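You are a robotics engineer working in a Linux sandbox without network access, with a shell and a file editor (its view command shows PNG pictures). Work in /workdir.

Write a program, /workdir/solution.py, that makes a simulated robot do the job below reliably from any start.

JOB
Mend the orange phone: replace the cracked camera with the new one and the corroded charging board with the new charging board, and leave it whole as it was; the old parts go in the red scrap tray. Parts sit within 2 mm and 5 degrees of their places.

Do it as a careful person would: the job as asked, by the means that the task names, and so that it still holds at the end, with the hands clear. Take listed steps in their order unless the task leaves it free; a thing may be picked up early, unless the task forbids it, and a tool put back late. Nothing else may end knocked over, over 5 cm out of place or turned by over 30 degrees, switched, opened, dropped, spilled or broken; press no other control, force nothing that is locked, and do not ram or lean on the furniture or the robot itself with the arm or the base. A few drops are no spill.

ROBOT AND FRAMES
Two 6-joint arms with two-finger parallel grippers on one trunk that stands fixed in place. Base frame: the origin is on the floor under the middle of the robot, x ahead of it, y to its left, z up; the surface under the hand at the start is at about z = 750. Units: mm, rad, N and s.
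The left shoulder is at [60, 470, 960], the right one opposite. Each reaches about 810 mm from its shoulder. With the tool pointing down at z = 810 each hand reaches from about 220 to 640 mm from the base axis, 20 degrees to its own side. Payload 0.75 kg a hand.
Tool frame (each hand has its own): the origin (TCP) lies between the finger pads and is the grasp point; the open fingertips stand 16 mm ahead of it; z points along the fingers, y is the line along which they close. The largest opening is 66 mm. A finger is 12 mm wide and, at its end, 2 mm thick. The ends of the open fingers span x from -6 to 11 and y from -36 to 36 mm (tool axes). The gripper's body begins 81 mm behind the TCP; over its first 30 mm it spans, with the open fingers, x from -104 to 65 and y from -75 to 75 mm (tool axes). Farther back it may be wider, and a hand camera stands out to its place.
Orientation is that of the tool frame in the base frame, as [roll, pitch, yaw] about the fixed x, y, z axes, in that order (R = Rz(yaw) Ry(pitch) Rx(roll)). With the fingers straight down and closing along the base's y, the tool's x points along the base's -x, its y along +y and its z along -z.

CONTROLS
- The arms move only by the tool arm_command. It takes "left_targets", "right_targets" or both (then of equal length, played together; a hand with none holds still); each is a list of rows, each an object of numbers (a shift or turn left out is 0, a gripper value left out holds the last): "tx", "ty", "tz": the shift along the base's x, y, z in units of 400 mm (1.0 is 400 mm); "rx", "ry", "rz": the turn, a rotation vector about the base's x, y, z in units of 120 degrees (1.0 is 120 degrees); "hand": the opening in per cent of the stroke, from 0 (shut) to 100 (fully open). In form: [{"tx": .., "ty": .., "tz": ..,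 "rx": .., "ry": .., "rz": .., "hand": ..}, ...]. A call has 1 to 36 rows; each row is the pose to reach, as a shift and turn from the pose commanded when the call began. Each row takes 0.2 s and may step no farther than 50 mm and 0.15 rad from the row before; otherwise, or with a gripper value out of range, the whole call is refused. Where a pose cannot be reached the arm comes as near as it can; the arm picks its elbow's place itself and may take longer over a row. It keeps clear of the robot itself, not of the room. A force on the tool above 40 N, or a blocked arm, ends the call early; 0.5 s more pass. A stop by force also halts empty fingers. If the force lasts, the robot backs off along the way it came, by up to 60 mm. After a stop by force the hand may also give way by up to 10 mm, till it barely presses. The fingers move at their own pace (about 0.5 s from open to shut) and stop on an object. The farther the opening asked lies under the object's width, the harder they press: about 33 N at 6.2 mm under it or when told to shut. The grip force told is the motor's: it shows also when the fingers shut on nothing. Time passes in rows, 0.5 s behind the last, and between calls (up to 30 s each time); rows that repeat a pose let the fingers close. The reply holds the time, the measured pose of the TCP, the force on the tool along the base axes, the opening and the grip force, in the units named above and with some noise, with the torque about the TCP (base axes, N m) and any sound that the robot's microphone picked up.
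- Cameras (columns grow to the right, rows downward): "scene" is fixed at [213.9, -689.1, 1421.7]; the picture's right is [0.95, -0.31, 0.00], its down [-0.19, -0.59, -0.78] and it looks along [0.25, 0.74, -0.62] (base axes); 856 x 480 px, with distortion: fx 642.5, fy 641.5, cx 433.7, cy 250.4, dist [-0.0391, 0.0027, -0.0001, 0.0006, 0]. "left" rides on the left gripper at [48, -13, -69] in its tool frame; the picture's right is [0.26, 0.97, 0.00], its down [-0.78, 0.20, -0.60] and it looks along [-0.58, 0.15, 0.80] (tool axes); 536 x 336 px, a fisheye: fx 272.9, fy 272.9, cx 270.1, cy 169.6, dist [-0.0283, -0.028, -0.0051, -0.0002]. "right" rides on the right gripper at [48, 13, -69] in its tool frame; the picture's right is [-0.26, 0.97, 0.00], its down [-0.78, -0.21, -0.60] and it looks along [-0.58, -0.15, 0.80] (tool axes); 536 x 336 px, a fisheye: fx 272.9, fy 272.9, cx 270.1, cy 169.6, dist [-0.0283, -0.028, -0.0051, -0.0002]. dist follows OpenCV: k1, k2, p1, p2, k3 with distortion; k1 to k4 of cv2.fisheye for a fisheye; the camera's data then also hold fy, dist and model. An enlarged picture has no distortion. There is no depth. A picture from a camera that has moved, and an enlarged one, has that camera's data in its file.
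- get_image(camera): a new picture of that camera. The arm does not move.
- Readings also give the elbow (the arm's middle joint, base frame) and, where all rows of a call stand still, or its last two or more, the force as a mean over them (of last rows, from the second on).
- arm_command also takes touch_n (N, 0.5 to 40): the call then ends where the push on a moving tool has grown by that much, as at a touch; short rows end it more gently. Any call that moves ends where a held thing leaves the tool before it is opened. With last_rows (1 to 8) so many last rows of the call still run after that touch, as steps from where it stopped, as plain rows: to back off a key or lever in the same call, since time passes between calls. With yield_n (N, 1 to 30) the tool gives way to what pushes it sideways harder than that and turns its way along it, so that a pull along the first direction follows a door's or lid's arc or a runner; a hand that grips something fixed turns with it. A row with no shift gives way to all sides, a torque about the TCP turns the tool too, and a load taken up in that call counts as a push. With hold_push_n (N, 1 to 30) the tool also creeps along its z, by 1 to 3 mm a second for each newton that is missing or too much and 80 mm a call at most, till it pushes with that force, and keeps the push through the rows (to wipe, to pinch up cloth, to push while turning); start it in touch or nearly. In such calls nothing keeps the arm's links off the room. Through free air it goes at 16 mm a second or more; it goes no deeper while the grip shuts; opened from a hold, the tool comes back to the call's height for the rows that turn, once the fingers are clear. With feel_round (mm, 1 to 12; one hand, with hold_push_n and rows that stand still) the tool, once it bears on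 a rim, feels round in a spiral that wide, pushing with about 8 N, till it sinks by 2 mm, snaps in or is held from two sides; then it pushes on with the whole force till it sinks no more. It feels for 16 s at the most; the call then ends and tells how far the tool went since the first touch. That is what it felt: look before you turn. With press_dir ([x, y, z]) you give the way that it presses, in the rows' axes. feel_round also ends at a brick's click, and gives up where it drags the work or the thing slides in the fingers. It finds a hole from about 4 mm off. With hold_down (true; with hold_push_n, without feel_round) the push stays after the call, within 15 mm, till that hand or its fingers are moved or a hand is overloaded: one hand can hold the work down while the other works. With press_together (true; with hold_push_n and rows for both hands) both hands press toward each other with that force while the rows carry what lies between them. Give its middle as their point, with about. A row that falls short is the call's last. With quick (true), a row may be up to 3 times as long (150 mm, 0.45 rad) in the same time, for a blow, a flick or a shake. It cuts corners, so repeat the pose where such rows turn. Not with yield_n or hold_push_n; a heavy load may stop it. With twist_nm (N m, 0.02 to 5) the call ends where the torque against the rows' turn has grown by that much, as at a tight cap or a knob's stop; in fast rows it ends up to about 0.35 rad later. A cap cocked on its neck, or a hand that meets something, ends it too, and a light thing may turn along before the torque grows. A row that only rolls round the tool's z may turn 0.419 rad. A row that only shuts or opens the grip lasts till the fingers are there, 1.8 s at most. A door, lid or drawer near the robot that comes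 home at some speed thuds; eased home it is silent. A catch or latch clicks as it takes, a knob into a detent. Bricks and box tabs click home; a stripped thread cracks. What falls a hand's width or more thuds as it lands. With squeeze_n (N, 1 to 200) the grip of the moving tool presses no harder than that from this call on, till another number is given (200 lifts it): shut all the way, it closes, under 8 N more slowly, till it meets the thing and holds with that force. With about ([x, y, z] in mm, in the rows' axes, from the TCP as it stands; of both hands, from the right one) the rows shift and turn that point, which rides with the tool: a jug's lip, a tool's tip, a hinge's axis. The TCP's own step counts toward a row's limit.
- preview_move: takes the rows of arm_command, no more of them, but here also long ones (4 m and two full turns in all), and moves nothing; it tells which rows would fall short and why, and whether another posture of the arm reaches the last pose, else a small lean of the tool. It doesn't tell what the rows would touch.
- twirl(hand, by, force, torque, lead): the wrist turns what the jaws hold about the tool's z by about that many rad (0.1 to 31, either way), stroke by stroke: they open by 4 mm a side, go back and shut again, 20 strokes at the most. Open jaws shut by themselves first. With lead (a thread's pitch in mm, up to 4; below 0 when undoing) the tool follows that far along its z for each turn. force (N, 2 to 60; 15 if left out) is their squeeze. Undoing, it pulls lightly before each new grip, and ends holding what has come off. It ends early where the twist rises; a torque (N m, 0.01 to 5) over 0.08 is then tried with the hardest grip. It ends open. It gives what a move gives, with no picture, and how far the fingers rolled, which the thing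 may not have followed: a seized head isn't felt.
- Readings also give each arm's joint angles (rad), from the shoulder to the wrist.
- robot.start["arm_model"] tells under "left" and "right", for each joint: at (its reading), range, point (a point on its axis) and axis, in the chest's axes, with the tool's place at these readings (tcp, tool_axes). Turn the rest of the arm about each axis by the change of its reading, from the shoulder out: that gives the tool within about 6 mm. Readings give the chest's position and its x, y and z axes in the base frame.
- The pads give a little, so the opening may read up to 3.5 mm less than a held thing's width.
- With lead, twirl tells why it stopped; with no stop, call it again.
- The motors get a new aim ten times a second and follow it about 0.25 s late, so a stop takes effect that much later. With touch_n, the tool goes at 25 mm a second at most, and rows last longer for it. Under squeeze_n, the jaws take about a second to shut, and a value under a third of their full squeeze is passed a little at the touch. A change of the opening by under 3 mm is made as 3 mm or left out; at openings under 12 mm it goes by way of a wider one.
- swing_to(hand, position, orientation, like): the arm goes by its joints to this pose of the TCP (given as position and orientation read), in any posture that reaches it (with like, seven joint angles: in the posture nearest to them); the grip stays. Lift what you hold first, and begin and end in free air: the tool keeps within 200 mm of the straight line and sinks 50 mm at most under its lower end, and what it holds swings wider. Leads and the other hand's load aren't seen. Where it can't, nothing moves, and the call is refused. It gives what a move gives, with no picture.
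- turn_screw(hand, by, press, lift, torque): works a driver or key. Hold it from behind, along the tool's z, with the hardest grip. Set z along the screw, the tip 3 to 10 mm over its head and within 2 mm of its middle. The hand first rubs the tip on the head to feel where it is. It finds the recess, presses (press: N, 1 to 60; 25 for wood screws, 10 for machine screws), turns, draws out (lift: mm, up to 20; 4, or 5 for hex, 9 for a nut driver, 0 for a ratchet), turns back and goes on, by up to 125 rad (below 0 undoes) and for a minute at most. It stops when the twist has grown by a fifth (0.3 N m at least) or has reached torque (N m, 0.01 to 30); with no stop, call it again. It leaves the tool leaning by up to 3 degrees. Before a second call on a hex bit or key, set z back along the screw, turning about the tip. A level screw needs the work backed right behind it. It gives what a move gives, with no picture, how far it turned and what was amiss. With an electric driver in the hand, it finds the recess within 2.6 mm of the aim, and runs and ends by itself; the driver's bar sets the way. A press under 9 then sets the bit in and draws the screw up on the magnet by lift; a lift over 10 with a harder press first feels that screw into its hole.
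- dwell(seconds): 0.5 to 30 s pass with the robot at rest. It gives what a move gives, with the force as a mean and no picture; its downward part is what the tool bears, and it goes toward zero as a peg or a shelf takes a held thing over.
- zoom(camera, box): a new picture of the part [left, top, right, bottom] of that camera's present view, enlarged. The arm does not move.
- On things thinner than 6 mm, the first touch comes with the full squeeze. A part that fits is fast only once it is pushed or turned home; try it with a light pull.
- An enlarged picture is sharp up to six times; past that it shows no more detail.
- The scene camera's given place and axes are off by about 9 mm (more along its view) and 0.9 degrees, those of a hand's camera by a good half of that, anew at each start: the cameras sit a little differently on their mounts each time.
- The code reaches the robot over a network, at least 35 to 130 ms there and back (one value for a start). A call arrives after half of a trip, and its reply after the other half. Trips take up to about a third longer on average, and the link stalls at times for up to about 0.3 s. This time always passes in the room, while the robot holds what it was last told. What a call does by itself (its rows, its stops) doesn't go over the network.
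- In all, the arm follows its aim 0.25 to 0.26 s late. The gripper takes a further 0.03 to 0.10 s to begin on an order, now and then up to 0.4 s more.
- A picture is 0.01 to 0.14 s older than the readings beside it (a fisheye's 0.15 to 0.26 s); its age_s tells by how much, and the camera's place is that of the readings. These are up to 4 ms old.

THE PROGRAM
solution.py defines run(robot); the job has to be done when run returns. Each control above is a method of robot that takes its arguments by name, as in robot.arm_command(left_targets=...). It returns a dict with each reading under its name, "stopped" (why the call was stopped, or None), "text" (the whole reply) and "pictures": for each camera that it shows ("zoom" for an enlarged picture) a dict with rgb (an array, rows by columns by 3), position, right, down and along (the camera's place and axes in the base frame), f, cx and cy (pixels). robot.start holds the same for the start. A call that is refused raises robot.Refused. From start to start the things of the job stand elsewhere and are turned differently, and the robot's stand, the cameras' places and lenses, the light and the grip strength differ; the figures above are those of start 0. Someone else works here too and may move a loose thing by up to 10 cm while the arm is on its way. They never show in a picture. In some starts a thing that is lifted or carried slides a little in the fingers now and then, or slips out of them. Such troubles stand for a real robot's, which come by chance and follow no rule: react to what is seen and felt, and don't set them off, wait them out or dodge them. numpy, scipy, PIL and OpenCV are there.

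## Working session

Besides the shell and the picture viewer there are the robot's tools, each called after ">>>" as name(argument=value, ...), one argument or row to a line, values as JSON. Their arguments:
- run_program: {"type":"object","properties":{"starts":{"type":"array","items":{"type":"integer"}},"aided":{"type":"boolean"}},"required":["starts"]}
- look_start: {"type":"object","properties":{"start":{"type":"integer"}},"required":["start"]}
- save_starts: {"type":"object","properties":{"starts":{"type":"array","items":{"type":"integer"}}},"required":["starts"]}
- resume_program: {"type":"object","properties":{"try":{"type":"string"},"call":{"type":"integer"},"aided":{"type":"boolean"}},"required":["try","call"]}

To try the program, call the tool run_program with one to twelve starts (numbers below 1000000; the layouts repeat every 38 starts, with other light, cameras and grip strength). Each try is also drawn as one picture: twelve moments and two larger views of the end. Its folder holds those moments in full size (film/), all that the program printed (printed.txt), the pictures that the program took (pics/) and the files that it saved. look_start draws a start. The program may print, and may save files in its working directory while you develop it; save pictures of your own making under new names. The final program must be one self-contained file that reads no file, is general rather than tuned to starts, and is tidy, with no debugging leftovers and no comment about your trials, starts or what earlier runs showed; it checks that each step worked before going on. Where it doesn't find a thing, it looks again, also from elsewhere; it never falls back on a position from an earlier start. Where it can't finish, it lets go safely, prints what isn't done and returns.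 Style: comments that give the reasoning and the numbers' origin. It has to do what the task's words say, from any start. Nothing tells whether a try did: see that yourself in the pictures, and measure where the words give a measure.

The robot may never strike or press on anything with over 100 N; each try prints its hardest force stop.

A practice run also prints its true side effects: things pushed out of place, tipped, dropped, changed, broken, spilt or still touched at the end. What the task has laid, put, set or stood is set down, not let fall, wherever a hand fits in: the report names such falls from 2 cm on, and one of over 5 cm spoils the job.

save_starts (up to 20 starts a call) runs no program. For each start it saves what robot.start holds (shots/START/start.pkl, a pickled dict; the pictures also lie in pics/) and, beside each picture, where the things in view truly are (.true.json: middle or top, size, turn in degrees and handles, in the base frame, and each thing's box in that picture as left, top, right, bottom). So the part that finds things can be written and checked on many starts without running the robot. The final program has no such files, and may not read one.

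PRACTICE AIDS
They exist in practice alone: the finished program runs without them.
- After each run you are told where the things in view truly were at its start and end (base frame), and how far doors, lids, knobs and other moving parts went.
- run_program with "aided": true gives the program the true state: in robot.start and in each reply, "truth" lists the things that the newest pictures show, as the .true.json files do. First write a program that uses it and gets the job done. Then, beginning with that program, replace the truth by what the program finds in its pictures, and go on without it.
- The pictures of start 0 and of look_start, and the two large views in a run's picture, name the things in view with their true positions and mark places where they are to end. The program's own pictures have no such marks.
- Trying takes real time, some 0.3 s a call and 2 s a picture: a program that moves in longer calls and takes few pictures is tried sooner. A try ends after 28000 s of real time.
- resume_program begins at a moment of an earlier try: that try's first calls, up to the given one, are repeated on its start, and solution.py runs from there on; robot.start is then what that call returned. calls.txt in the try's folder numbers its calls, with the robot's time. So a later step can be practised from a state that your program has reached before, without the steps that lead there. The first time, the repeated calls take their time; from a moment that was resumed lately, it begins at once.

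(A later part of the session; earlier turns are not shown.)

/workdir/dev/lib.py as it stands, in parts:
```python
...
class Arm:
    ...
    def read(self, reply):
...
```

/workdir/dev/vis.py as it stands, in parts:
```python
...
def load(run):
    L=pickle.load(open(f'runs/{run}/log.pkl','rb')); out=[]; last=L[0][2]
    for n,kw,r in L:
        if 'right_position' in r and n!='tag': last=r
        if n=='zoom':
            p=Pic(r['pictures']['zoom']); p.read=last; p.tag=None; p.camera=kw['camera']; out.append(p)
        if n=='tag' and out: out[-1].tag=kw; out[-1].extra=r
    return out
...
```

```bash
cd /workdir && cat src/c_vision.py && cat dev/harness.py dev/drops.py dev/an3.py
```

```text
# ---------------------------------------------------------------- vision

def tone(rgb):
    """Colours on a scale on which an edge is about as strong in shade as in light."""
    return np.log(np.asarray(rgb, np.float32) + 25)


class View:
    """An enlarged picture (a pinhole view) and, once it is known, the camera's pose."""

    def __init__(self, picture):
        self.rgb = np.ascontiguousarray(picture["rgb"])
        self.f = picture["f"]
        self.centre = np.array([picture["cx"], picture["cy"]])
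        axes = np.c_[picture["right"], picture["down"], picture["along"]]
        self.pose = pose(picture["position"], Rotation.from_matrix(axes).as_matrix())
        self.soft = cv2.GaussianBlur(self.rgb.astype(np.float32), (0, 0), 0.8)

    def pixels(self, points):
        """Project points that are given in the camera's frame."""
        return self.centre + self.f * points[..., :2] / np.maximum(points[..., 2:], 1e-3)

    def rays(self, pixels):
        return np.concatenate([(pixels - self.centre) / self.f, np.ones_like(pixels[..., :1])], -1)

    def inside(self, pixels, margin):
        return ((pixels > margin) & (pixels < np.array(self.rgb.shape[1::-1]) - 1 - margin)).all(-1)

    def sample(self, pixels):
        pixels = pixels.astype(np.float32)
        return cv2.remap(self.soft, pixels[..., 0], pixels[..., 1], cv2.INTER_CUBIC,
                         borderMode=cv2.BORDER_REPLICATE)

    def without(self, things):
        """The picture with a border of one pixel; that and what these (shape, pose) hide is NaN."""
        picture = np.pad(self.soft, ((1, 1), (1, 1), (0, 0)), constant_values=np.nan)
        for shape, place in things:
            for corners in shape.blocks:
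                outline = np.clip(self.pixels(carry(inv(self.pose) @ place, corners)) + 1, -1e4, 1e4)
                cv2.fillConvexPoly(picture, cv2.convexHull(np.rint(outline).astype(np.int32)), (np.nan,) * 3)
        return picture

    def cells(self, points):
        """The rows and columns of that bordered picture for points in the camera's frame."""
        cells = np.clip(self.pixels(points) + 1.5, 0, np.array(self.rgb.shape[1::-1]) + 1).astype(np.int32)
        return cells[..., 1], cells[..., 0]


class Edges:
    """Points on edges, with each edge's direction and the step in tone across it.

    The step is the tone to the right of the direction, as the camera sees it, less the tone to
    its left. Zero stands for a step of any kind, NaN for a thin light line.
    """

    def __init__(self, points=(), along=(), step=()):
        self.points, self.along, self.step = (np.reshape(a, (-1, 3)) for a in (points, along, step))

    @classmethod
    def line(cls, start, end, step, pitch, trim=0.4):
        start, end = np.array(start, float), np.array(end, float)
        length = norm(end - start)
        count = max(1, int(round((length - 2 * trim) / pitch)))
        trim = min(trim, length / 2)
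        places = trim + (np.arange(count) + 0.5) / count * (length - 2 * trim)
        along = unit(end - start)
        return cls(start + places[:, None] * along, np.tile(along, (count, 1)), np.tile(step, (count, 1)))

    @classmethod
    def join(cls, many):
        many = [cls()] + list(many)
        return cls(*(np.vstack([getattr(e, name) for e in many]) for name in ("points", "along", "step")))

    def moved(self, matrix):
        return Edges(carry(matrix, self.points), self.along @ matrix[:3, :3].T, self.step)

    def only(self, chosen):
        return Edges(self.points[chosen], self.along[chosen], self.step[chosen])

    def __len__(self):
        return len(self.points)


PROFILE_STEP = 0.5  # px between the samples of a profile across an edge
BLOOM = 0.3  # px; light spills over an edge by about this much, which the fit must not take for nearness


def edge_profiles(view, to_camera, edges, reach):
    """Look across each edge in the picture.

    Returns for each offset up to reach (px) how well it matches the edge, from 0 to 1, the raw
    response for exact peaks and which side is lighter; then how the edge would move across
    itself with a shift of its point, and where it is in the picture.
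    """
    points = carry(to_camera, edges.points)
    pixels = view.pixels(points)
    along = unit(view.pixels(points + 0.01 * edges.along @ to_camera[:3, :3].T) - pixels)
    across = np.c_[-along[:, 1], along[:, 0]]
    offsets = np.arange(-reach - 2, reach + 2.1, PROFILE_STEP)
    line = pixels[:, None] + offsets[None, :, None] * across[:, None]
    colour = sum(view.sample(line + k * along[:, None]) for k in (-1.5, 0, 1.5)) / 3
    # The edge lies where the colour itself changes fastest; brightness only scales that.
    slope = (colour[:, 5:-3] - colour[:, 3:-5]) / (colour.mean(2, keepdims=True)[:, 4:-4] + 25)
    change = tone(colour[:, 8:]) - tone(colour[:, :-8])
    wanted = unit(np.nan_to_num(edges.step))[:, None]
    known = wanted.any(2)
    agrees = np.where(known, (unit(change) * wanted).sum(2), 0.8)
    response = norm(colour[:, 5:-3] - colour[:, 3:-5], axis=2) * (agrees > 0.2)
    strength = norm(slope, axis=2) * np.clip(agrees, 0, 1) ** 2
    strength = strength ** 2 / (strength ** 2 + 0.06 ** 2)  # grain gives steps of about 0.02
    thin = np.isnan(edges.step[:, 0])
    grey = tone(colour[thin, :, :2].mean(2))
    response[thin] = 2 * grey[:, 4:-4] - grey[:, 8:] - grey[:, :-8]
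    flanks = np.clip(grey[:, 4:-4] - np.maximum(grey[:, 8:], grey[:, :-8]), 0, None)
    strength[thin] = flanks ** 2 / (flanks ** 2 + 0.015 ** 2)  # the grid is only 10 % lighter
    strength *= view.inside(line[:, 4:-4], 2)
    slide = np.c_[across, -(across * points[:, :2]).sum(1) / points[:, 2]] * view.f / points[:, 2:]
    return strength, response, np.tanh(change.mean(2) / 0.3) * ~thin[:, None], slide, pixels


def fit_edges(sightings, sigma, start=np.eye(4), search=True):
    """Find the pose X that lays model edges on the pictures.

    Each sighting is (view, A, edges), where A @ X takes the edges into that camera's frame.
    X is expected within sigma of no change at all. Returns X, the share of the edge points
    that were found and the standard deviations of X.
    """
    sightings = [s for s in sightings if len(s[2])]
    if not sightings:
        return start, 0.0, sigma
    found = start.copy()

    def look(reach):
        parts = []
        for view, ahead, edges in sightings:
            strength, response, lighter, slide, pixels = edge_profiles(view, ahead @ found, edges, reach)
            slide = slide @ ahead[:3, :3]
            jacobian = np.c_[slide, np.cross(carry(found, edges.points), slide)]
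            parts.append((strength, response, jacobian, lighter, np.isnan(edges.step[:, 0]), pixels))
        strength, response, *rest = map(np.concatenate, zip(*parts))
        peak = np.zeros(response.shape, bool)
        peak[:, 1:-1] = (response[:, 1:-1] > response[:, :-2]) & (response[:, 1:-1] >= response[:, 2:])
        return strength * peak, response, *rest

    wander = np.percentile(norm(look(1)[2] * sigma, axis=1), 80)  # px
    if search and wander > 1.5:
        strength, _, jacobian, *_ = look(int(min(60, 3 * wander + 3)))
        found = small(best_shift(strength, jacobian, sigma, wander)) @ found
    firmness = np.r_[sigma, BLOOM] ** -2.0
    for width in (3, 2, 1.5, 1, 1, 0.8):
        reach = int(2 * width + 2)
        strength, response, jacobian, lighter, thin, pixels = look(reach)
        offsets = np.arange(strength.shape[1]) * PROFILE_STEP - reach
        best = np.clip((strength / (1 + (offsets / (1.5 * width)) ** 2)).argmax(1), 1, len(offsets) - 2)
        rows = np.arange(len(best))
        before, top, after = (response[rows, best + k] for k in (-1, 0, 1))
        miss = offsets[best] + PROFILE_STEP * np.clip(
            0.5 * (after - before) / np.maximum(2 * top - before - after, 1e-6), -1, 1)
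        jacobian, step = np.c_[jacobian, -lighter[rows, best]], np.zeros(7)
        for _ in range(4):
            left = miss - jacobian @ step
            # Neighbouring points share their errors, so each counts as if it were good to 1 px;
            # the grid is printed to 0.15 mm only and counts less still.
            weight = strength[rows, best] / (1 + (left / width) ** 2) ** 2 * np.where(thin, 0.3, 1)
            normal = jacobian.T @ (jacobian * weight[:, None]) + np.diag(firmness)
            step = np.linalg.solve(normal, jacobian.T @ (weight * miss) - np.r_[six(found), 0] * firmness)
        found = small(step[:6]) @ found
    hit = (strength[rows, best] > 0.3) & (abs(left) < 1.3)
    note("fit", sightings, pixels, hit, left, step[6])  #DEV
    return found, hit.mean(), np.sqrt(np.diag(inv(normal)))[:6]


def best_shift(strength, jacobian, sigma, wander):
    """The small change of pose that most edge points vote for, sought from coarse to fine."""
    chance = np.random.default_rng(0)
    keep = chance.permutation(len(strength))[:400]
    strength, jacobian = strength[keep].astype(np.float32), jacobian[keep]
    middle = strength.shape[1] // 2
    rows = np.arange(len(strength))
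    tries = np.vstack([np.zeros(6), chance.normal(size=(3000, 6)) * sigma * 1.3])
    blur = max(wander / 3, 1.5)
    while True:
        radius = int(2 * blur / PROFILE_STEP)
        padded = np.pad(strength, ((0, 0), (radius, radius)))
        votes = np.max([padded[:, k:k + strength.shape[1]] / (1 + ((k - radius) * PROFILE_STEP / blur) ** 2)
                        for k in range(2 * radius + 1)], 0)
        votes -= votes.mean(1, keepdims=True)  # a point among many edges tells little
        shape = np.linalg.cholesky(inv(jacobian.T @ jacobian / len(rows) / blur ** 2 * 8 + np.diag(sigma ** -2.0)))
        for _ in range(3):
            places = np.clip(np.rint(tries @ jacobian.T / PROFILE_STEP).astype(int) + middle, 0, 2 * middle)
            score = votes[rows, places].mean(1) - 0.004 * ((tries / sigma) ** 2).sum(1)
            best = tries[np.argsort(-score)[:40]]
            tries = np.vstack([best, np.repeat(best, 25, 0) + chance.normal(size=(1000, 6)) @ shape.T])
        if blur <= 1.5:
            return best[0]
        blur = max(blur / 2, 1.5)


def is_mat(rgb):
    red, green, blue = np.moveaxis(rgb + 4.0, -1, 0)
    return (blue > 1.18 * red) & (green > 1.12 * red) & (green > 0.62 * blue) & (blue > 50)


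def is_red(rgb):
    red, green, blue = np.moveaxis(rgb + 4.0, -1, 0)
    return (red > 1.6 * green) & (blue < 1.25 * green) & (blue > 0.62 * green)


# ---- development harness
import pickle, time, sys, traceback, io, base64, zlib
np.set_printoptions(precision=2, suppress=True, linewidth=200)
LIMIT = [2500]; LOG = []; OUT = open('out.txt', 'w'); CALLS = [0]; T0 = time.time(); JOB = []; TRUTH = {}; STATE = None
class Rec:
    def __init__(s, robot):
        s._r = robot; s.start = robot.start; s.Refused = robot.Refused
        for t in robot.start.get('truth') or []: TRUTH[t['name']] = t
    def __getattr__(s, n):
        if n.startswith('__'): raise AttributeError(n)
        f = getattr(s._r, n)
        def g(**kw):
            if CALLS[0] > LIMIT[0]: raise KeyError('limit')
            r = f(**kw); CALLS[0] += 1
            k = dict(r)
            if k.get('pictures'):
                k['pictures'] = {c: dict(p, rgb=cv2.imencode('.jpg', p['rgb'], [cv2.IMWRITE_JPEG_QUALITY, 97, cv2.IMWRITE_JPEG_SAMPLING_FACTOR, cv2.IMWRITE_JPEG_SAMPLING_FACTOR_444])[1].tobytes()) for c, p in k['pictures'].items()}
                r['pictures'][list(r['pictures'])[0]]['call'] = CALLS[0]
                for t in r.get('truth') or []:
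                    if 'centre' in t and t['name'] in TRUTH and t['name'] != 'battery cell' and norm(np.subtract(t['centre'], TRUTH[t['name']]['centre'])) > 6 and not (JOB and JOB[0].load and JOB[0].load.name in t['name']) and TRUTH[t['name']].get('free', 1):
                        say('   TRUTH moved', t['name'], TRUTH[t['name']]['centre'], '->', t['centre'], t['yaw'], t['tilt'])
                    TRUTH[t['name']] = dict(t, free=not (JOB and JOB[0].load and JOB[0].load.name in t['name']))
            LOG.append((n, kw, k))
            extra = [l for l in r.get('text', '').split('\n') if l.startswith('heard') or n not in ('zoom', 'get_image') and not l.startswith(('left_', 'right_', 'chest', 'clock', 'right joints', 'left joints', 'stops so far'))]
            if extra or r.get('stopped'): say('   TEXT', extra or r.get('stopped'))
            return r
        return g
def say(*a): print('[%d]' % CALLS[0], *a, file=OUT, flush=True)
_View = View.__init__
def _vinit(s, picture): _View(s, picture); s.call = picture.get('call', 0)
View.__init__ = _vinit
def rel(part, place):
    ph = JOB[0].phone if JOB and JOB[0].phone is not None else np.eye(4); p = inv(ph) @ place; f = carry(p, part.shape.foot)
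    s = '%s %s yaw %.1f tilt %.1f' % (part.name, f, yaw_of(p) / DEG, tilt_of(p) / DEG)
    if norm(f - part.shape.foot) < 16: s += ' off %s' % (f - part.shape.foot)
    t, c = TRUTH.get(part.name.replace('battery', 'slim battery')), TRUTH.get('phone chassis')
    if t and c: s += ' |true %s %.0f %.0f' % (np.r_[np.subtract(t['centre'], c['centre'])[:2], t['foot_top_z'][0] - 750].round(0), t['yaw'] + 90, t['tilt'])
    return s
def note(kind, *a):
    if kind == 'fit': pass
    elif kind == 'follow': LOG.append(('follow', CALLS[0], a))
    elif kind == 'settle': say('      settle', a[0], a[1][:3], a[1][3:] / DEG)
    elif kind == 'view': LOG.append(('view', a[0].call, a[0].pose.copy(), *a[1:]))
    elif kind == 'checkpoint': JOB[:] = [a[0]]; checkpoint(*a)
    elif kind in ('spot', 'inspected', 'see', 'load', 'sunk'):
        LOG.append(('part', CALLS[0], kind, a[0].name, a[1].copy(), a[2], [(s.name, p.copy()) for s, p in JOB[0].scene(a[0])] if JOB else []))
        say(kind, rel(a[0], a[1]), *(['%.2f' % x if np.isscalar(x) else np.r_[x[:3], x[3:] / DEG] for x in a[2:]]))
    elif kind == 'plan': say('PLAN', a[1], a[2], 'grip', a[3].frame[:2, 3], round(yaw_of(a[3].frame) / DEG), 'lean %.0f' % (np.arccos(-a[3].tool[2, 2]) / DEG), rel(a[0], a[4]).split('|')[0], '%.1f' % a[5])
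    elif kind == 'down': say('   down', a[0][:3], a[0][3:] / DEG)
    elif kind == 'phone': say(kind, a[0][:3, 3], yaw_of(a[0]) / DEG, a[1])
    else: say(kind, *a)
class _P(pickle.Pickler):
    def persistent_id(s, o):
        if isinstance(o, Rec): return 'robot'
        if isinstance(o, Shape): return 'shape ' + o.name
        if isinstance(o, type) and o.__name__ in ('Hand', 'Job', 'Part', 'Grip'): return 'class ' + o.__name__
def checkpoint(job, name):
    b = io.BytesIO(); _P(b).dump((job, name, TRUTH)); open('ck_%d.pkl' % CALLS[0], 'wb').write(b.getvalue())
    say('==== STEP', name, job.steps()[-name][0].name, job.steps()[-name][1], 'real %.0f' % (time.time() - T0))
def restore(blob, robot):
    class U(pickle.Unpickler):
        def persistent_load(s, p): return robot if p == 'robot' else SHAPES[p[6:]] if p.startswith('shape') else globals()[p[6:]]
    job, left, truth = U(io.BytesIO(zlib.decompress(base64.b64decode(blob)))).load(); TRUTH.update(truth); JOB[:] = [job]
    global Hand
    keep, Hand = Hand, lambda *a: None
    fresh = object.__new__(Job); _init(fresh, robot); Hand = keep
    for old, new in zip(job.parts, fresh.parts):
        old.__dict__.update({k: v for k, v in new.__dict__.items() if k not in ('place', 'sure') and (k in ('grips', 'touches', 'least', 'shape') or k not in old.__dict__)})
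    for k, v in fresh.__dict__.items(): job.__dict__.setdefault(k, v)
    return job, left
_init = Job.__init__
def _jinit(s, robot): _init(s, robot); JOB[:] = [s]
Job.__init__ = _jinit
def experiment(robot):
    if STATE is None: return main(robot)
    job, left = restore(STATE, robot); steps = job.steps()[-left:]
    Job.__new__ = lambda cls, robot: job; Job.__init__ = lambda s, r: None; Job.survey = lambda s: None
    full = Job.steps; first = [True]
    Job.steps = lambda s: steps if first and first.pop() else full(s)
    main(robot)
def run(robot):
    robot = Rec(robot)
    try: experiment(robot)
    except Exception as e:
        say(traceback.format_exc()); print('EXC', repr(e))
    finally:
        pickle.dump(LOG, open('log.pkl', 'wb')); say('real time %.0f' % (time.time() - T0))


# ---- experiment: let go of loads at random moments, mostly over edges, to practise the recovery
import os
_rng = np.random.default_rng()
_follow = Arm.follow; _travel = Job.travel; ARMED = [False]; DROPS = [0]; LIMIT[0] = 1300
def _jtravel(s, goal, opening=None):
    ARMED[0] = s.load is not None and DROPS[0] < 8 and _rng.random() < {BOARD: 0.6, BACK: 0.5, CAMERA: 0.15}.get(s.load.shape, 0.4)
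    try: _travel(s, goal, opening)
    finally: ARMED[0] = False
def _afollow(s, path, opening=None, free=True, least=IDLE):
    if ARMED[0] and len(path) > 3:
        ARMED[0] = False; job = JOB[0]; part = job.load
        relief = Relief(job.scene(part), part.middle); opts = []
        for k in range(2, len(path)):
            for u in (0.25, 0.5, 0.75, 1):
                q = path[k - 1] + u * (path[k] - path[k - 1]); place = s.truly(q)[0] @ job.hold
                under = relief(carry(place, part.shape.sole)); mid = carry(place, part.shape.foot)
                w = norm(s.truly(path[k])[0][:2, 3] - s.truly(path[k - 1])[0][:2, 3]) * (1 if np.ptp(under) > 7 and relief(mid) < 30 else 0.1)
                if part.shape is CAMERA and (abs(mid - job.phone[:3, 3])[:2] < (92, 58)).all(): w = 0
                opts.append((w, k, q))
        w = np.array([o[0] for o in opts])
        if w.sum() > 0:
            _, k, q = opts[_rng.choice(len(w), p=w / w.sum())]; DROPS[0] += 1
            _follow(s, path[:k] + [q], opening, free, least)
            job.scene(); say('DROP', job.load.name, job.load.middle - job.phone[:3, 3], 'yaw %.0f' % (yaw_of(job.load.place) / DEG))
            s.fingers(min(STROKE, s.opening + 6)); s.fingers(0)
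            raise Mishap('dropped on purpose')
    _follow(s, path, opening, free, least)
Job.travel = _jtravel; Arm.follow = _afollow
_drag = Job.drag; DRAGS = [0]
def _jdrag(s, part):
    DRAGS[0] += 1
    if DRAGS[0] > 4: raise Trouble('enough drags')
    _drag(s, part)
Job.drag = _jdrag
import re,glob,sys
rows=[]
for f in sorted(sum((glob.glob(f'runs/{p}_*/out.txt') for p in sys.argv[1:]),[])):
    L=open(f).read().split('\n')
    for i,l in enumerate(L):
        m=re.match(r'\[(\d+)\] DROP (.*?) \[(.*?)\](.*)',l)
        if not m: continue
        t=next((re.search(r'\|true \[(.*?)\] (\S+) (\S+)',x) for x in L[i:] if 'inspected' in x and '|true' in x),None)
        nxt=next((x for x in L[i+1:] if re.search('STEP|DROP|STOPPED|Traceback',x)),'')
        n=int(nxt[1:nxt.index(']')])-int(m[1]) if nxt else 0
        rows.append((m[2].split()[-1][:7]+m[2][0],[round(float(v)) for v in m[3].split()],m[4],[round(float(v)) for v in t[1].split()],t[2],t[3],f.split('/')[1][9:],m[1],n,'FAIL' if 'STOPPED' in nxt else ''))
for r in sorted(rows): print(*r)
```

```bash
cd /workdir && cp -r src /tmp/src_bak6 && grep -n -m3 -B6 "fell short" runs/029_start42/out.txt | cut -c1-330 | head -24; echo; grep -h "PLAN" runs/019_*/out.txt | awk '{$1="";print}' | cut -c1-150 | sort | head -150 | awk 'NR%2==0'
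```

```text
978-[567] spot mainboard cover [ -2.44 -21.59  33.08] yaw 83.4 tilt 19.0 |true [-100. -105.    0.] 0 0 0.46 0.55
979-[567] spot mainboard cover [ 46.21 -23.41  34.32] yaw -178.1 tilt 6.8 |true [-100. -105.    0.] 0 0 0.58 0.54
980-[567] spot mainboard cover [ 17.11 -22.55  35.48] yaw -86.8 tilt 17.0 |true [-100. -105.    0.] 0 0 0.38 0.49
981-[567] inspected mainboard cover [ 44.7  -21.38  29.57] yaw -178.8 tilt 3.7 |true [-100. -105.    0.] 0 0 0.54
982-[567] PLAN aside right grip [ 46. -18.] 90 lean 18 mainboard cover [-135.13   44.62   -0.  ] yaw -90.0 tilt 0.0  17.5
983-[569]    TEXT ["right hand out of reach, approached as far as the arm can: row 5 (row 5: the arm would meet the robot's body; short by 4.0 mm and 0.0 rad)"]
984:[569] MISHAP a row fell short
985-[572] PLAN aside right grip [ 46. -18.] 90 lean 18 mainboard cover [-135.13   44.62   -0.  ] yaw -90.0 tilt 0.0  17.5
986-[574]    TEXT ["right hand out of reach, approached as far as the arm can: row 5 (row 5: the arm would meet the robot's body; short by 7.0 mm and 0.0 rad)"]
987:[574] MISHAP a row fell short
988-[577] PLAN aside right grip [ 46. -18.] 90 lean 18 mainboard cover [-135.13   44.62   -0.  ] yaw -90.0 tilt 0.0  17.5
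989-[579]    TEXT ["right hand out of reach, approached as far as the arm can: row 4 (row 4: the arm would meet the robot's body; short by 4.0 mm and 0.0 rad)"]
990:[579] MISHAP a row fell short

 PLAN aside right grip [-5. 0.] 0 lean 0 battery [-119.98 -120.02 -0. ] yaw 0.0 tilt 0.0 1.9
 PLAN aside right grip [-5. 0.] 0 lean 0 battery [-120.03 -119.97 -0. ] yaw 0.0 tilt 0.0 1.9
 PLAN aside right grip [-5. 0.] 0 lean 0 battery [-120.13 -119.86 -0. ] yaw -0.0 tilt 0.0 1.9
 PLAN aside right grip [-5. 0.] 0 lean 0 battery [-134.9 -90.16 -0. ] yaw 30.0 tilt 0.0 1.7
 PLAN aside right grip [-5. 0.] 0 lean 0 battery [-134.98 -15.18 0. ] yaw -0.0 tilt 0.0 1.5
 PLAN aside right grip [-5. 0.] 0 lean 0 battery [-135.04 -59.91 -0. ] yaw 30.0 tilt 0.0 1.6
 PLAN aside right grip [-50.7 0. ] 0 lean 0 speaker housing [-105. -135. 0.] yaw -0.0 tilt 0.0 1.6
 PLAN aside right grip [-50.7 0. ] 0 lean 0 speaker housing [-119.79 -90.28 -0. ] yaw 30.0 tilt 0.0 1.3
 PLAN aside right grip [-50.7 0. ] 0 lean 0 speaker housing [-119.96 -45.1 -0. ] yaw 30.0 tilt 0.0 3.0
 PLAN aside right grip [-50.7 0. ] 0 lean 0 speaker housing [-120. -29.99 -0. ] yaw 0.0 tilt 0.0 2.7
 PLAN aside right grip [-50.7 0. ] 0 lean 0 speaker housing [-120.02 -44.94 -0. ] yaw 30.0 tilt 0.0 3.0
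 PLAN aside right grip [-50.7 0. ] 0 lean 0 speaker housing [-120.06 -44.84 -0. ] yaw 30.0 tilt 0.0 3.0
 PLAN aside right grip [0. 0.] 0 lean 0 phone back [ -0.03 -105. 0. ] yaw 0.0 tilt 0.0 1.3
 PLAN aside right grip [0. 0.] 0 lean 0 phone back [ -0.07 -105. -0. ] yaw -0.0 tilt 0.0 1.2
 PLAN aside right grip [0. 0.] 0 lean 0 phone back [ -0.14 -105. 0. ] yaw 0.0 tilt 0.0 1.3
 PLAN aside right grip [0. 0.] 0 lean 0 phone back [ 0.09 -105. 0. ] yaw 0.0 tilt 0.0 1.3
 PLAN aside right grip [0. 0.] 0 lean 0 phone back [ 0.14 -105. 0. ] yaw -0.0 tilt 0.0 1.2
 PLAN aside right grip [0. 0.] 0 lean 6 phone back [ -0.01 -105. 0. ] yaw 0.0 tilt 0.0 1.6
 PLAN aside right grip [46. 0.] 0 lean 0 mainboard cover [ 29.95 -165.01 0. ] yaw 90.0 tilt 0.0 5.0
 PLAN aside right grip [46. 0.] 0 lean 0 mainboard cover [-104.61 -165.25 -0. ] yaw 90.0 tilt 0.0 3.6
 PLAN aside right grip [46. 0.] 0 lean 12 mainboard cover [ 29.99 -165. 0. ] yaw 90.0 tilt 0.0 7.2
 PLAN aside right grip [46. 0.] 0 lean 6 mainboard cover [ 30.03 -164.99 -0. ] yaw 90.0 tilt 0.0 5.4
 PLAN aside right grip [46. 0.] 0 lean 6 mainboard cover [-119.98 30.08 -0. ] yaw -0.0 tilt 0.0 4.4
 PLAN aside right grip [46. 0.] 0 lean 6 mainboard cover [-120. 30. 0.] yaw -0.0 tilt 0.0 4.5
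 PLAN down on the way left grip [51. 17.] 0 lean 0 new camera [-104.99 105.01 -0. ] yaw 0.0 tilt 0.0 10.6
 PLAN down on the way right grip [-48. 0.] 0 lean 0 corroded charging board [-89.9 75.12 -0. ] yaw 0.0 tilt 0.0 8.0
 PLAN down on the way right grip [-48. 0.] 0 lean 0 corroded charging board [-89.98 75.03 -0. ] yaw 0.0 tilt 0.0 8.3
 PLAN down on the way right grip [-48. 0.] 0 lean 0 corroded charging board [-90.01 74.98 0. ] yaw 0.0 tilt 0.0 8.3
 PLAN down on the way right grip [-48. 0.] 0 lean 0 corroded charging board [-90.09 74.9 -0. ] yaw -0.0 tilt 0.0 9.3
 PLAN in the phone right grip [-48. 0.] 0 lean 0 new charging board [-21.85 -0. 32.8 ] yaw -0.0 tilt 0.0 off [ 0. -0. -0.] 0.2
 PLAN in the phone right grip [-48. 0.] 0 lean 0 new charging board [-21.85 -0. 32.8 ] yaw 0.0 tilt 0.0 off [ 0. -0. 0.] 1.7
 PLAN in the phone right grip [-48. 0.] 0 lean 0 new charging board [-21.85 0. 32.8 ] yaw -0.0 tilt 0.0 off [-0. 0. -0.] 0.2
 PLAN in the phone right grip [-48. 0.] 0 lean 12 new charging board [-21.85 0. 32.8 ] yaw -0.0 tilt 0.0 off [-0. 0. 0.] 3.5
 PLAN in the phone right grip [-48. 0.] 0 lean 6 new charging board [-21.85 0. 32.8 ] yaw -0.0 tilt 0.0 off [-0. 0. -0.] 0.8
 PLAN in the phone right grip [-48. 0.] 0 lean 6 new charging board [-21.85 0. 32.8 ] yaw 0.0 tilt 0.0 off [0. 0. 0.] 1.9
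 PLAN in the phone right grip [-5. 0.] 0 lean 0 battery [-5. -0. 33.5] yaw 0.0 tilt 0.0 off [ 0. -0. 0.] 0.1
 PLAN in the phone right grip [-5. 0.] 0 lean 0 battery [-5. -0. 33.5] yaw 0.0 tilt 0.0 off [ 0. -0. 0.] 0.2
 PLAN in the phone right grip [-5. 0.] 0 lean 0 battery [-5. 0. 33.5] yaw -0.0 tilt 0.0 off [-0. 0. -0.] 0.2
 PLAN in the phone right grip [-5. 0.] 0 lean 0 battery [-5. 0. 33.5] yaw -0.0 tilt 0.0 off [-0. 0. 0.] 0.5
 PLAN in the phone right grip [-5. 0.] 0 lean 0 battery [-5. 0. 33.5] yaw -0.0 tilt 0.0 off [0. 0. 0.] 0.2
 PLAN in the phone right grip [-5. 0.] 0 lean 6 battery [-5. 0. 33.5] yaw -0.0 tilt 0.0 off [-0. 0. 0.] 0.4
 PLAN in the phone right grip [-50.7 0. ] 0 lean 0 speaker housing [-50.65 -0. 33.1 ] yaw 0.0 tilt 0.0 off [ 0. -0. 0.] 0.1
 PLAN in the phone right grip [-50.7 0. ] 0 lean 0 speaker housing [-50.65 -0. 33.1 ] yaw 0.0 tilt 0.0 off [ 0. -0. 0.] 0.1
 PLAN in the phone right grip [-50.7 0. ] 0 lean 0 speaker housing [-50.65 0. 33.1 ] yaw -0.0 tilt 0.0 off [-0. 0. -0.] 0.1
 PLAN in the phone right grip [-50.7 0. ] 0 lean 0 speaker housing [-50.65 0. 33.1 ] yaw -0.0 tilt 0.0 off [-0. 0. 0.] 0.2
 PLAN in the phone right grip [-50.7 0. ] 0 lean 0 speaker housing [-50.65 0. 33.1 ] yaw -0.0 tilt 0.0 off [0. 0. 0.] 0.1
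 PLAN in the phone right grip [0. 0.] 0 lean 0 phone back [ 0. -0. 33.1] yaw 0.0 tilt 0.0 off [ 0. -0. 0.] 0.2
 PLAN in the phone right grip [0. 0.] 0 lean 0 phone back [ 0. 0. 33.1] yaw 0.0 tilt 0.0 off [0. 0. 0.] 0.1
 PLAN in the phone right grip [0. 0.] 0 lean 0 phone back [ 0. 0. 33.1] yaw 0.0 tilt 0.0 off [0. 0. 0.] 0.2
 PLAN in the phone right grip [0. 0.] 0 lean 0 phone back [-0. -0. 33.1] yaw -0.0 tilt 0.0 off [-0. -0. -0.] 0.1
 PLAN in the phone right grip [0. 0.] 0 lean 0 phone back [-0. 0. 33.1] yaw -0.0 tilt 0.0 off [-0. 0. -0.] 0.1
 PLAN in the phone right grip [0. 0.] 0 lean 0 phone back [-0. 0. 33.1] yaw 0.0 tilt 0.0 off [-0. 0. -0.] 0.2
 PLAN in the phone right grip [0. 0.] 0 lean 6 phone back [-0. 0. 33.1] yaw -0.0 tilt 0.0 off [-0. 0. 0.] 0.5
 PLAN in the phone right grip [46. 0.] 0 lean 0 mainboard cover [46. -0. 33.1] yaw -0.0 tilt 0.0 off [-0. -0. -0.] 1.3
 PLAN in the phone right grip [46. 0.] 0 lean 0 mainboard cover [46. 0. 33.1] yaw 0.0 tilt 0.0 off [-0. 0. -0.] 1.5
 PLAN in the phone right grip [46. 0.] 0 lean 12 mainboard cover [46. -0. 33.1] yaw -0.0 tilt 0.0 off [-0. -0. 0.] 3.7
 PLAN in the phone right grip [46. 0.] 0 lean 6 mainboard cover [46. -0. 33.1] yaw -0.0 tilt 0.0 off [-0. -0. 0.] 1.7
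 PLAN in the phone right grip [46. 0.] 0 lean 6 mainboard cover [46. 0. 33.1] yaw 0.0 tilt 0.0 off [0. 0. 0.] 0.7
 PLAN in the phone right grip [46. 0.] 0 lean 6 mainboard cover [46. 0. 33.1] yaw 0.0 tilt 0.0 off [0. 0. 0.] 1.7
 PLAN in the phone right grip [51. 17.] 0 lean 0 new camera [51. 17. 32.7] yaw 0.0 tilt 0.0 off [0. 0. 0.] 0.4
 PLAN in the phone right grip [51. 17.] 0 lean 18 new camera [51. 17. 32.7] yaw -0.0 tilt 0.0 off [ 0. -0. -0.] 4.2
 PLAN in the phone right grip [51. 17.] 0 lean 18 new camera [51. 17. 32.7] yaw -0.0 tilt 0.0 off [-0. 0. 0.] 8.0
 PLAN in the phone right grip [51. 17.] 0 lean 18 new camera [51. 17. 32.7] yaw 0.0 tilt 0.0 off [-0. 0. -0.] 5.2
 PLAN in the phone right grip [51. 17.] 90 lean 12 new camera [51. 17. 32.7] yaw -0.0 tilt 0.0 off [-0. 0. -0.] 5.7
 PLAN in the phone right grip [51. 17.] 90 lean 18 new camera [51. 17. 32.7] yaw 0.0 tilt 0.0 off [0. 0. 0.] 6.3
 PLAN in the scrap tray left grip [-48. 0.] 0 lean 12 corroded charging board [ 79.91 139.86 4. ] yaw -45.0 tilt 0.0 2.4
 PLAN in the scrap tray left grip [-48. 0.] 0 lean 12 corroded charging board [ 80.52 139.65 3.96] yaw -45.0 tilt 0.0 3.0
 PLAN in the scrap tray left grip [-48. 0.] 0 lean 12 corroded charging board [ 80.64 139.72 3.97] yaw -45.0 tilt 0.0 3.0
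 PLAN in the scrap tray left grip [-48. 0.] 0 lean 12 corroded charging board [ 85.95 142.77 3.98] yaw -45.0 tilt 0.0 3.9
 PLAN in the scrap tray left grip [-48. 0.] 0 lean 24 corroded charging board [100.87 122.15 4. ] yaw -45.0 tilt 0.0 8.5
 PLAN in the scrap tray left grip [-48. 0.] 0 lean 6 corroded charging board [ 76. 139.61 3.97] yaw -45.0 tilt 0.0 2.6
 PLAN in the scrap tray left grip [51. 17.] -90 lean 18 cracked camera [ 64.31 161.49 4. ] yaw 60.0 tilt 0.0 5.7
 PLAN in the scrap tray right grip [-48. 0.] 0 lean 24 corroded charging board [ 55.3 144.77 4. ] yaw 45.0 tilt 0.0 6.7
 PLAN in the scrap tray right grip [-48. 0.] 0 lean 6 corroded charging board [113.55 97.33 3.98] yaw 60.0 tilt 0.0 3.7
 PLAN in the scrap tray right grip [-48. 0.] 0 lean 6 corroded charging board [123.87 84.3 3.98] yaw 45.0 tilt 0.0 2.9
```

```bash
cd /workdir && grep -l "robot's body" runs/*/out.txt | tr '\n' ' '; cat > /tmp/q.py <<'E'
import pickle,sys,numpy as np
np.set_printoptions(precision=2,suppress=True,linewidth=200)
import glob
for f in sorted(glob.glob('runs/02[0-9]_*/out.txt')+glob.glob('runs/01[0-9]_*/out.txt')):
    if "robot's body" not in open(f).read(): continue
    L=pickle.load(open(f.replace('out.txt','log.pkl'),'rb')); n=0
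    for e in L:
        if e[0] in('arm_command','swing_to') and isinstance(e[2],dict) and "robot's body" in e[2].get('text',''):
            r=e[2]; n+=1
            if n<3:
                for s in('right','left'): print(f[5:-8],s,np.array(r[s+'_position']),np.array(r[s+'_orientation']),np.array(r[s+'_joint angles']),np.array(r[s+'_elbow']))
E
python3 /tmp/q.py; python3 - <<'E'
import pickle
s=pickle.load(open('/workdir/shots/0/start.pkl','rb'))
print(s['arm_model']['right']['range'])
E
```

```text
runs/029_start42/out.txt 029_start42 right [ 279.5 -208.8  809.8] [-2.61 -0.14 -1.66] [ 1.18  0.31  0.    2.23 -0.86  0.76  0.35] [ 116.  -332.9 1228. ]
029_start42 left [ 299.1  300.8 1045.3] [ 3.13 -0.01 -3.14] [ 0.62 -0.21  0.    1.85  0.    1.52  0.62] [  56.9  472.2 1266.2]
029_start42 right [ 280.6 -210.5  806.9] [-2.6  -0.14 -1.66] [ 1.18  0.32  0.    2.24 -0.88  0.75  0.36] [ 117.1 -332.1 1226.9]
029_start42 left [ 299.1  300.8 1045.3] [ 3.13 -0.01 -3.14] [ 0.62 -0.21  0.    1.85  0.    1.52  0.62] [  56.9  472.2 1266.2]
[[-3.05433, 3.05433], [-1.81514, 1.22173], [0.0, 0.0], [0.03491, 3.10669], [-3.05433, 3.05433], [-1.8326, 2.19911], [-3.05433, 3.05433]]
```

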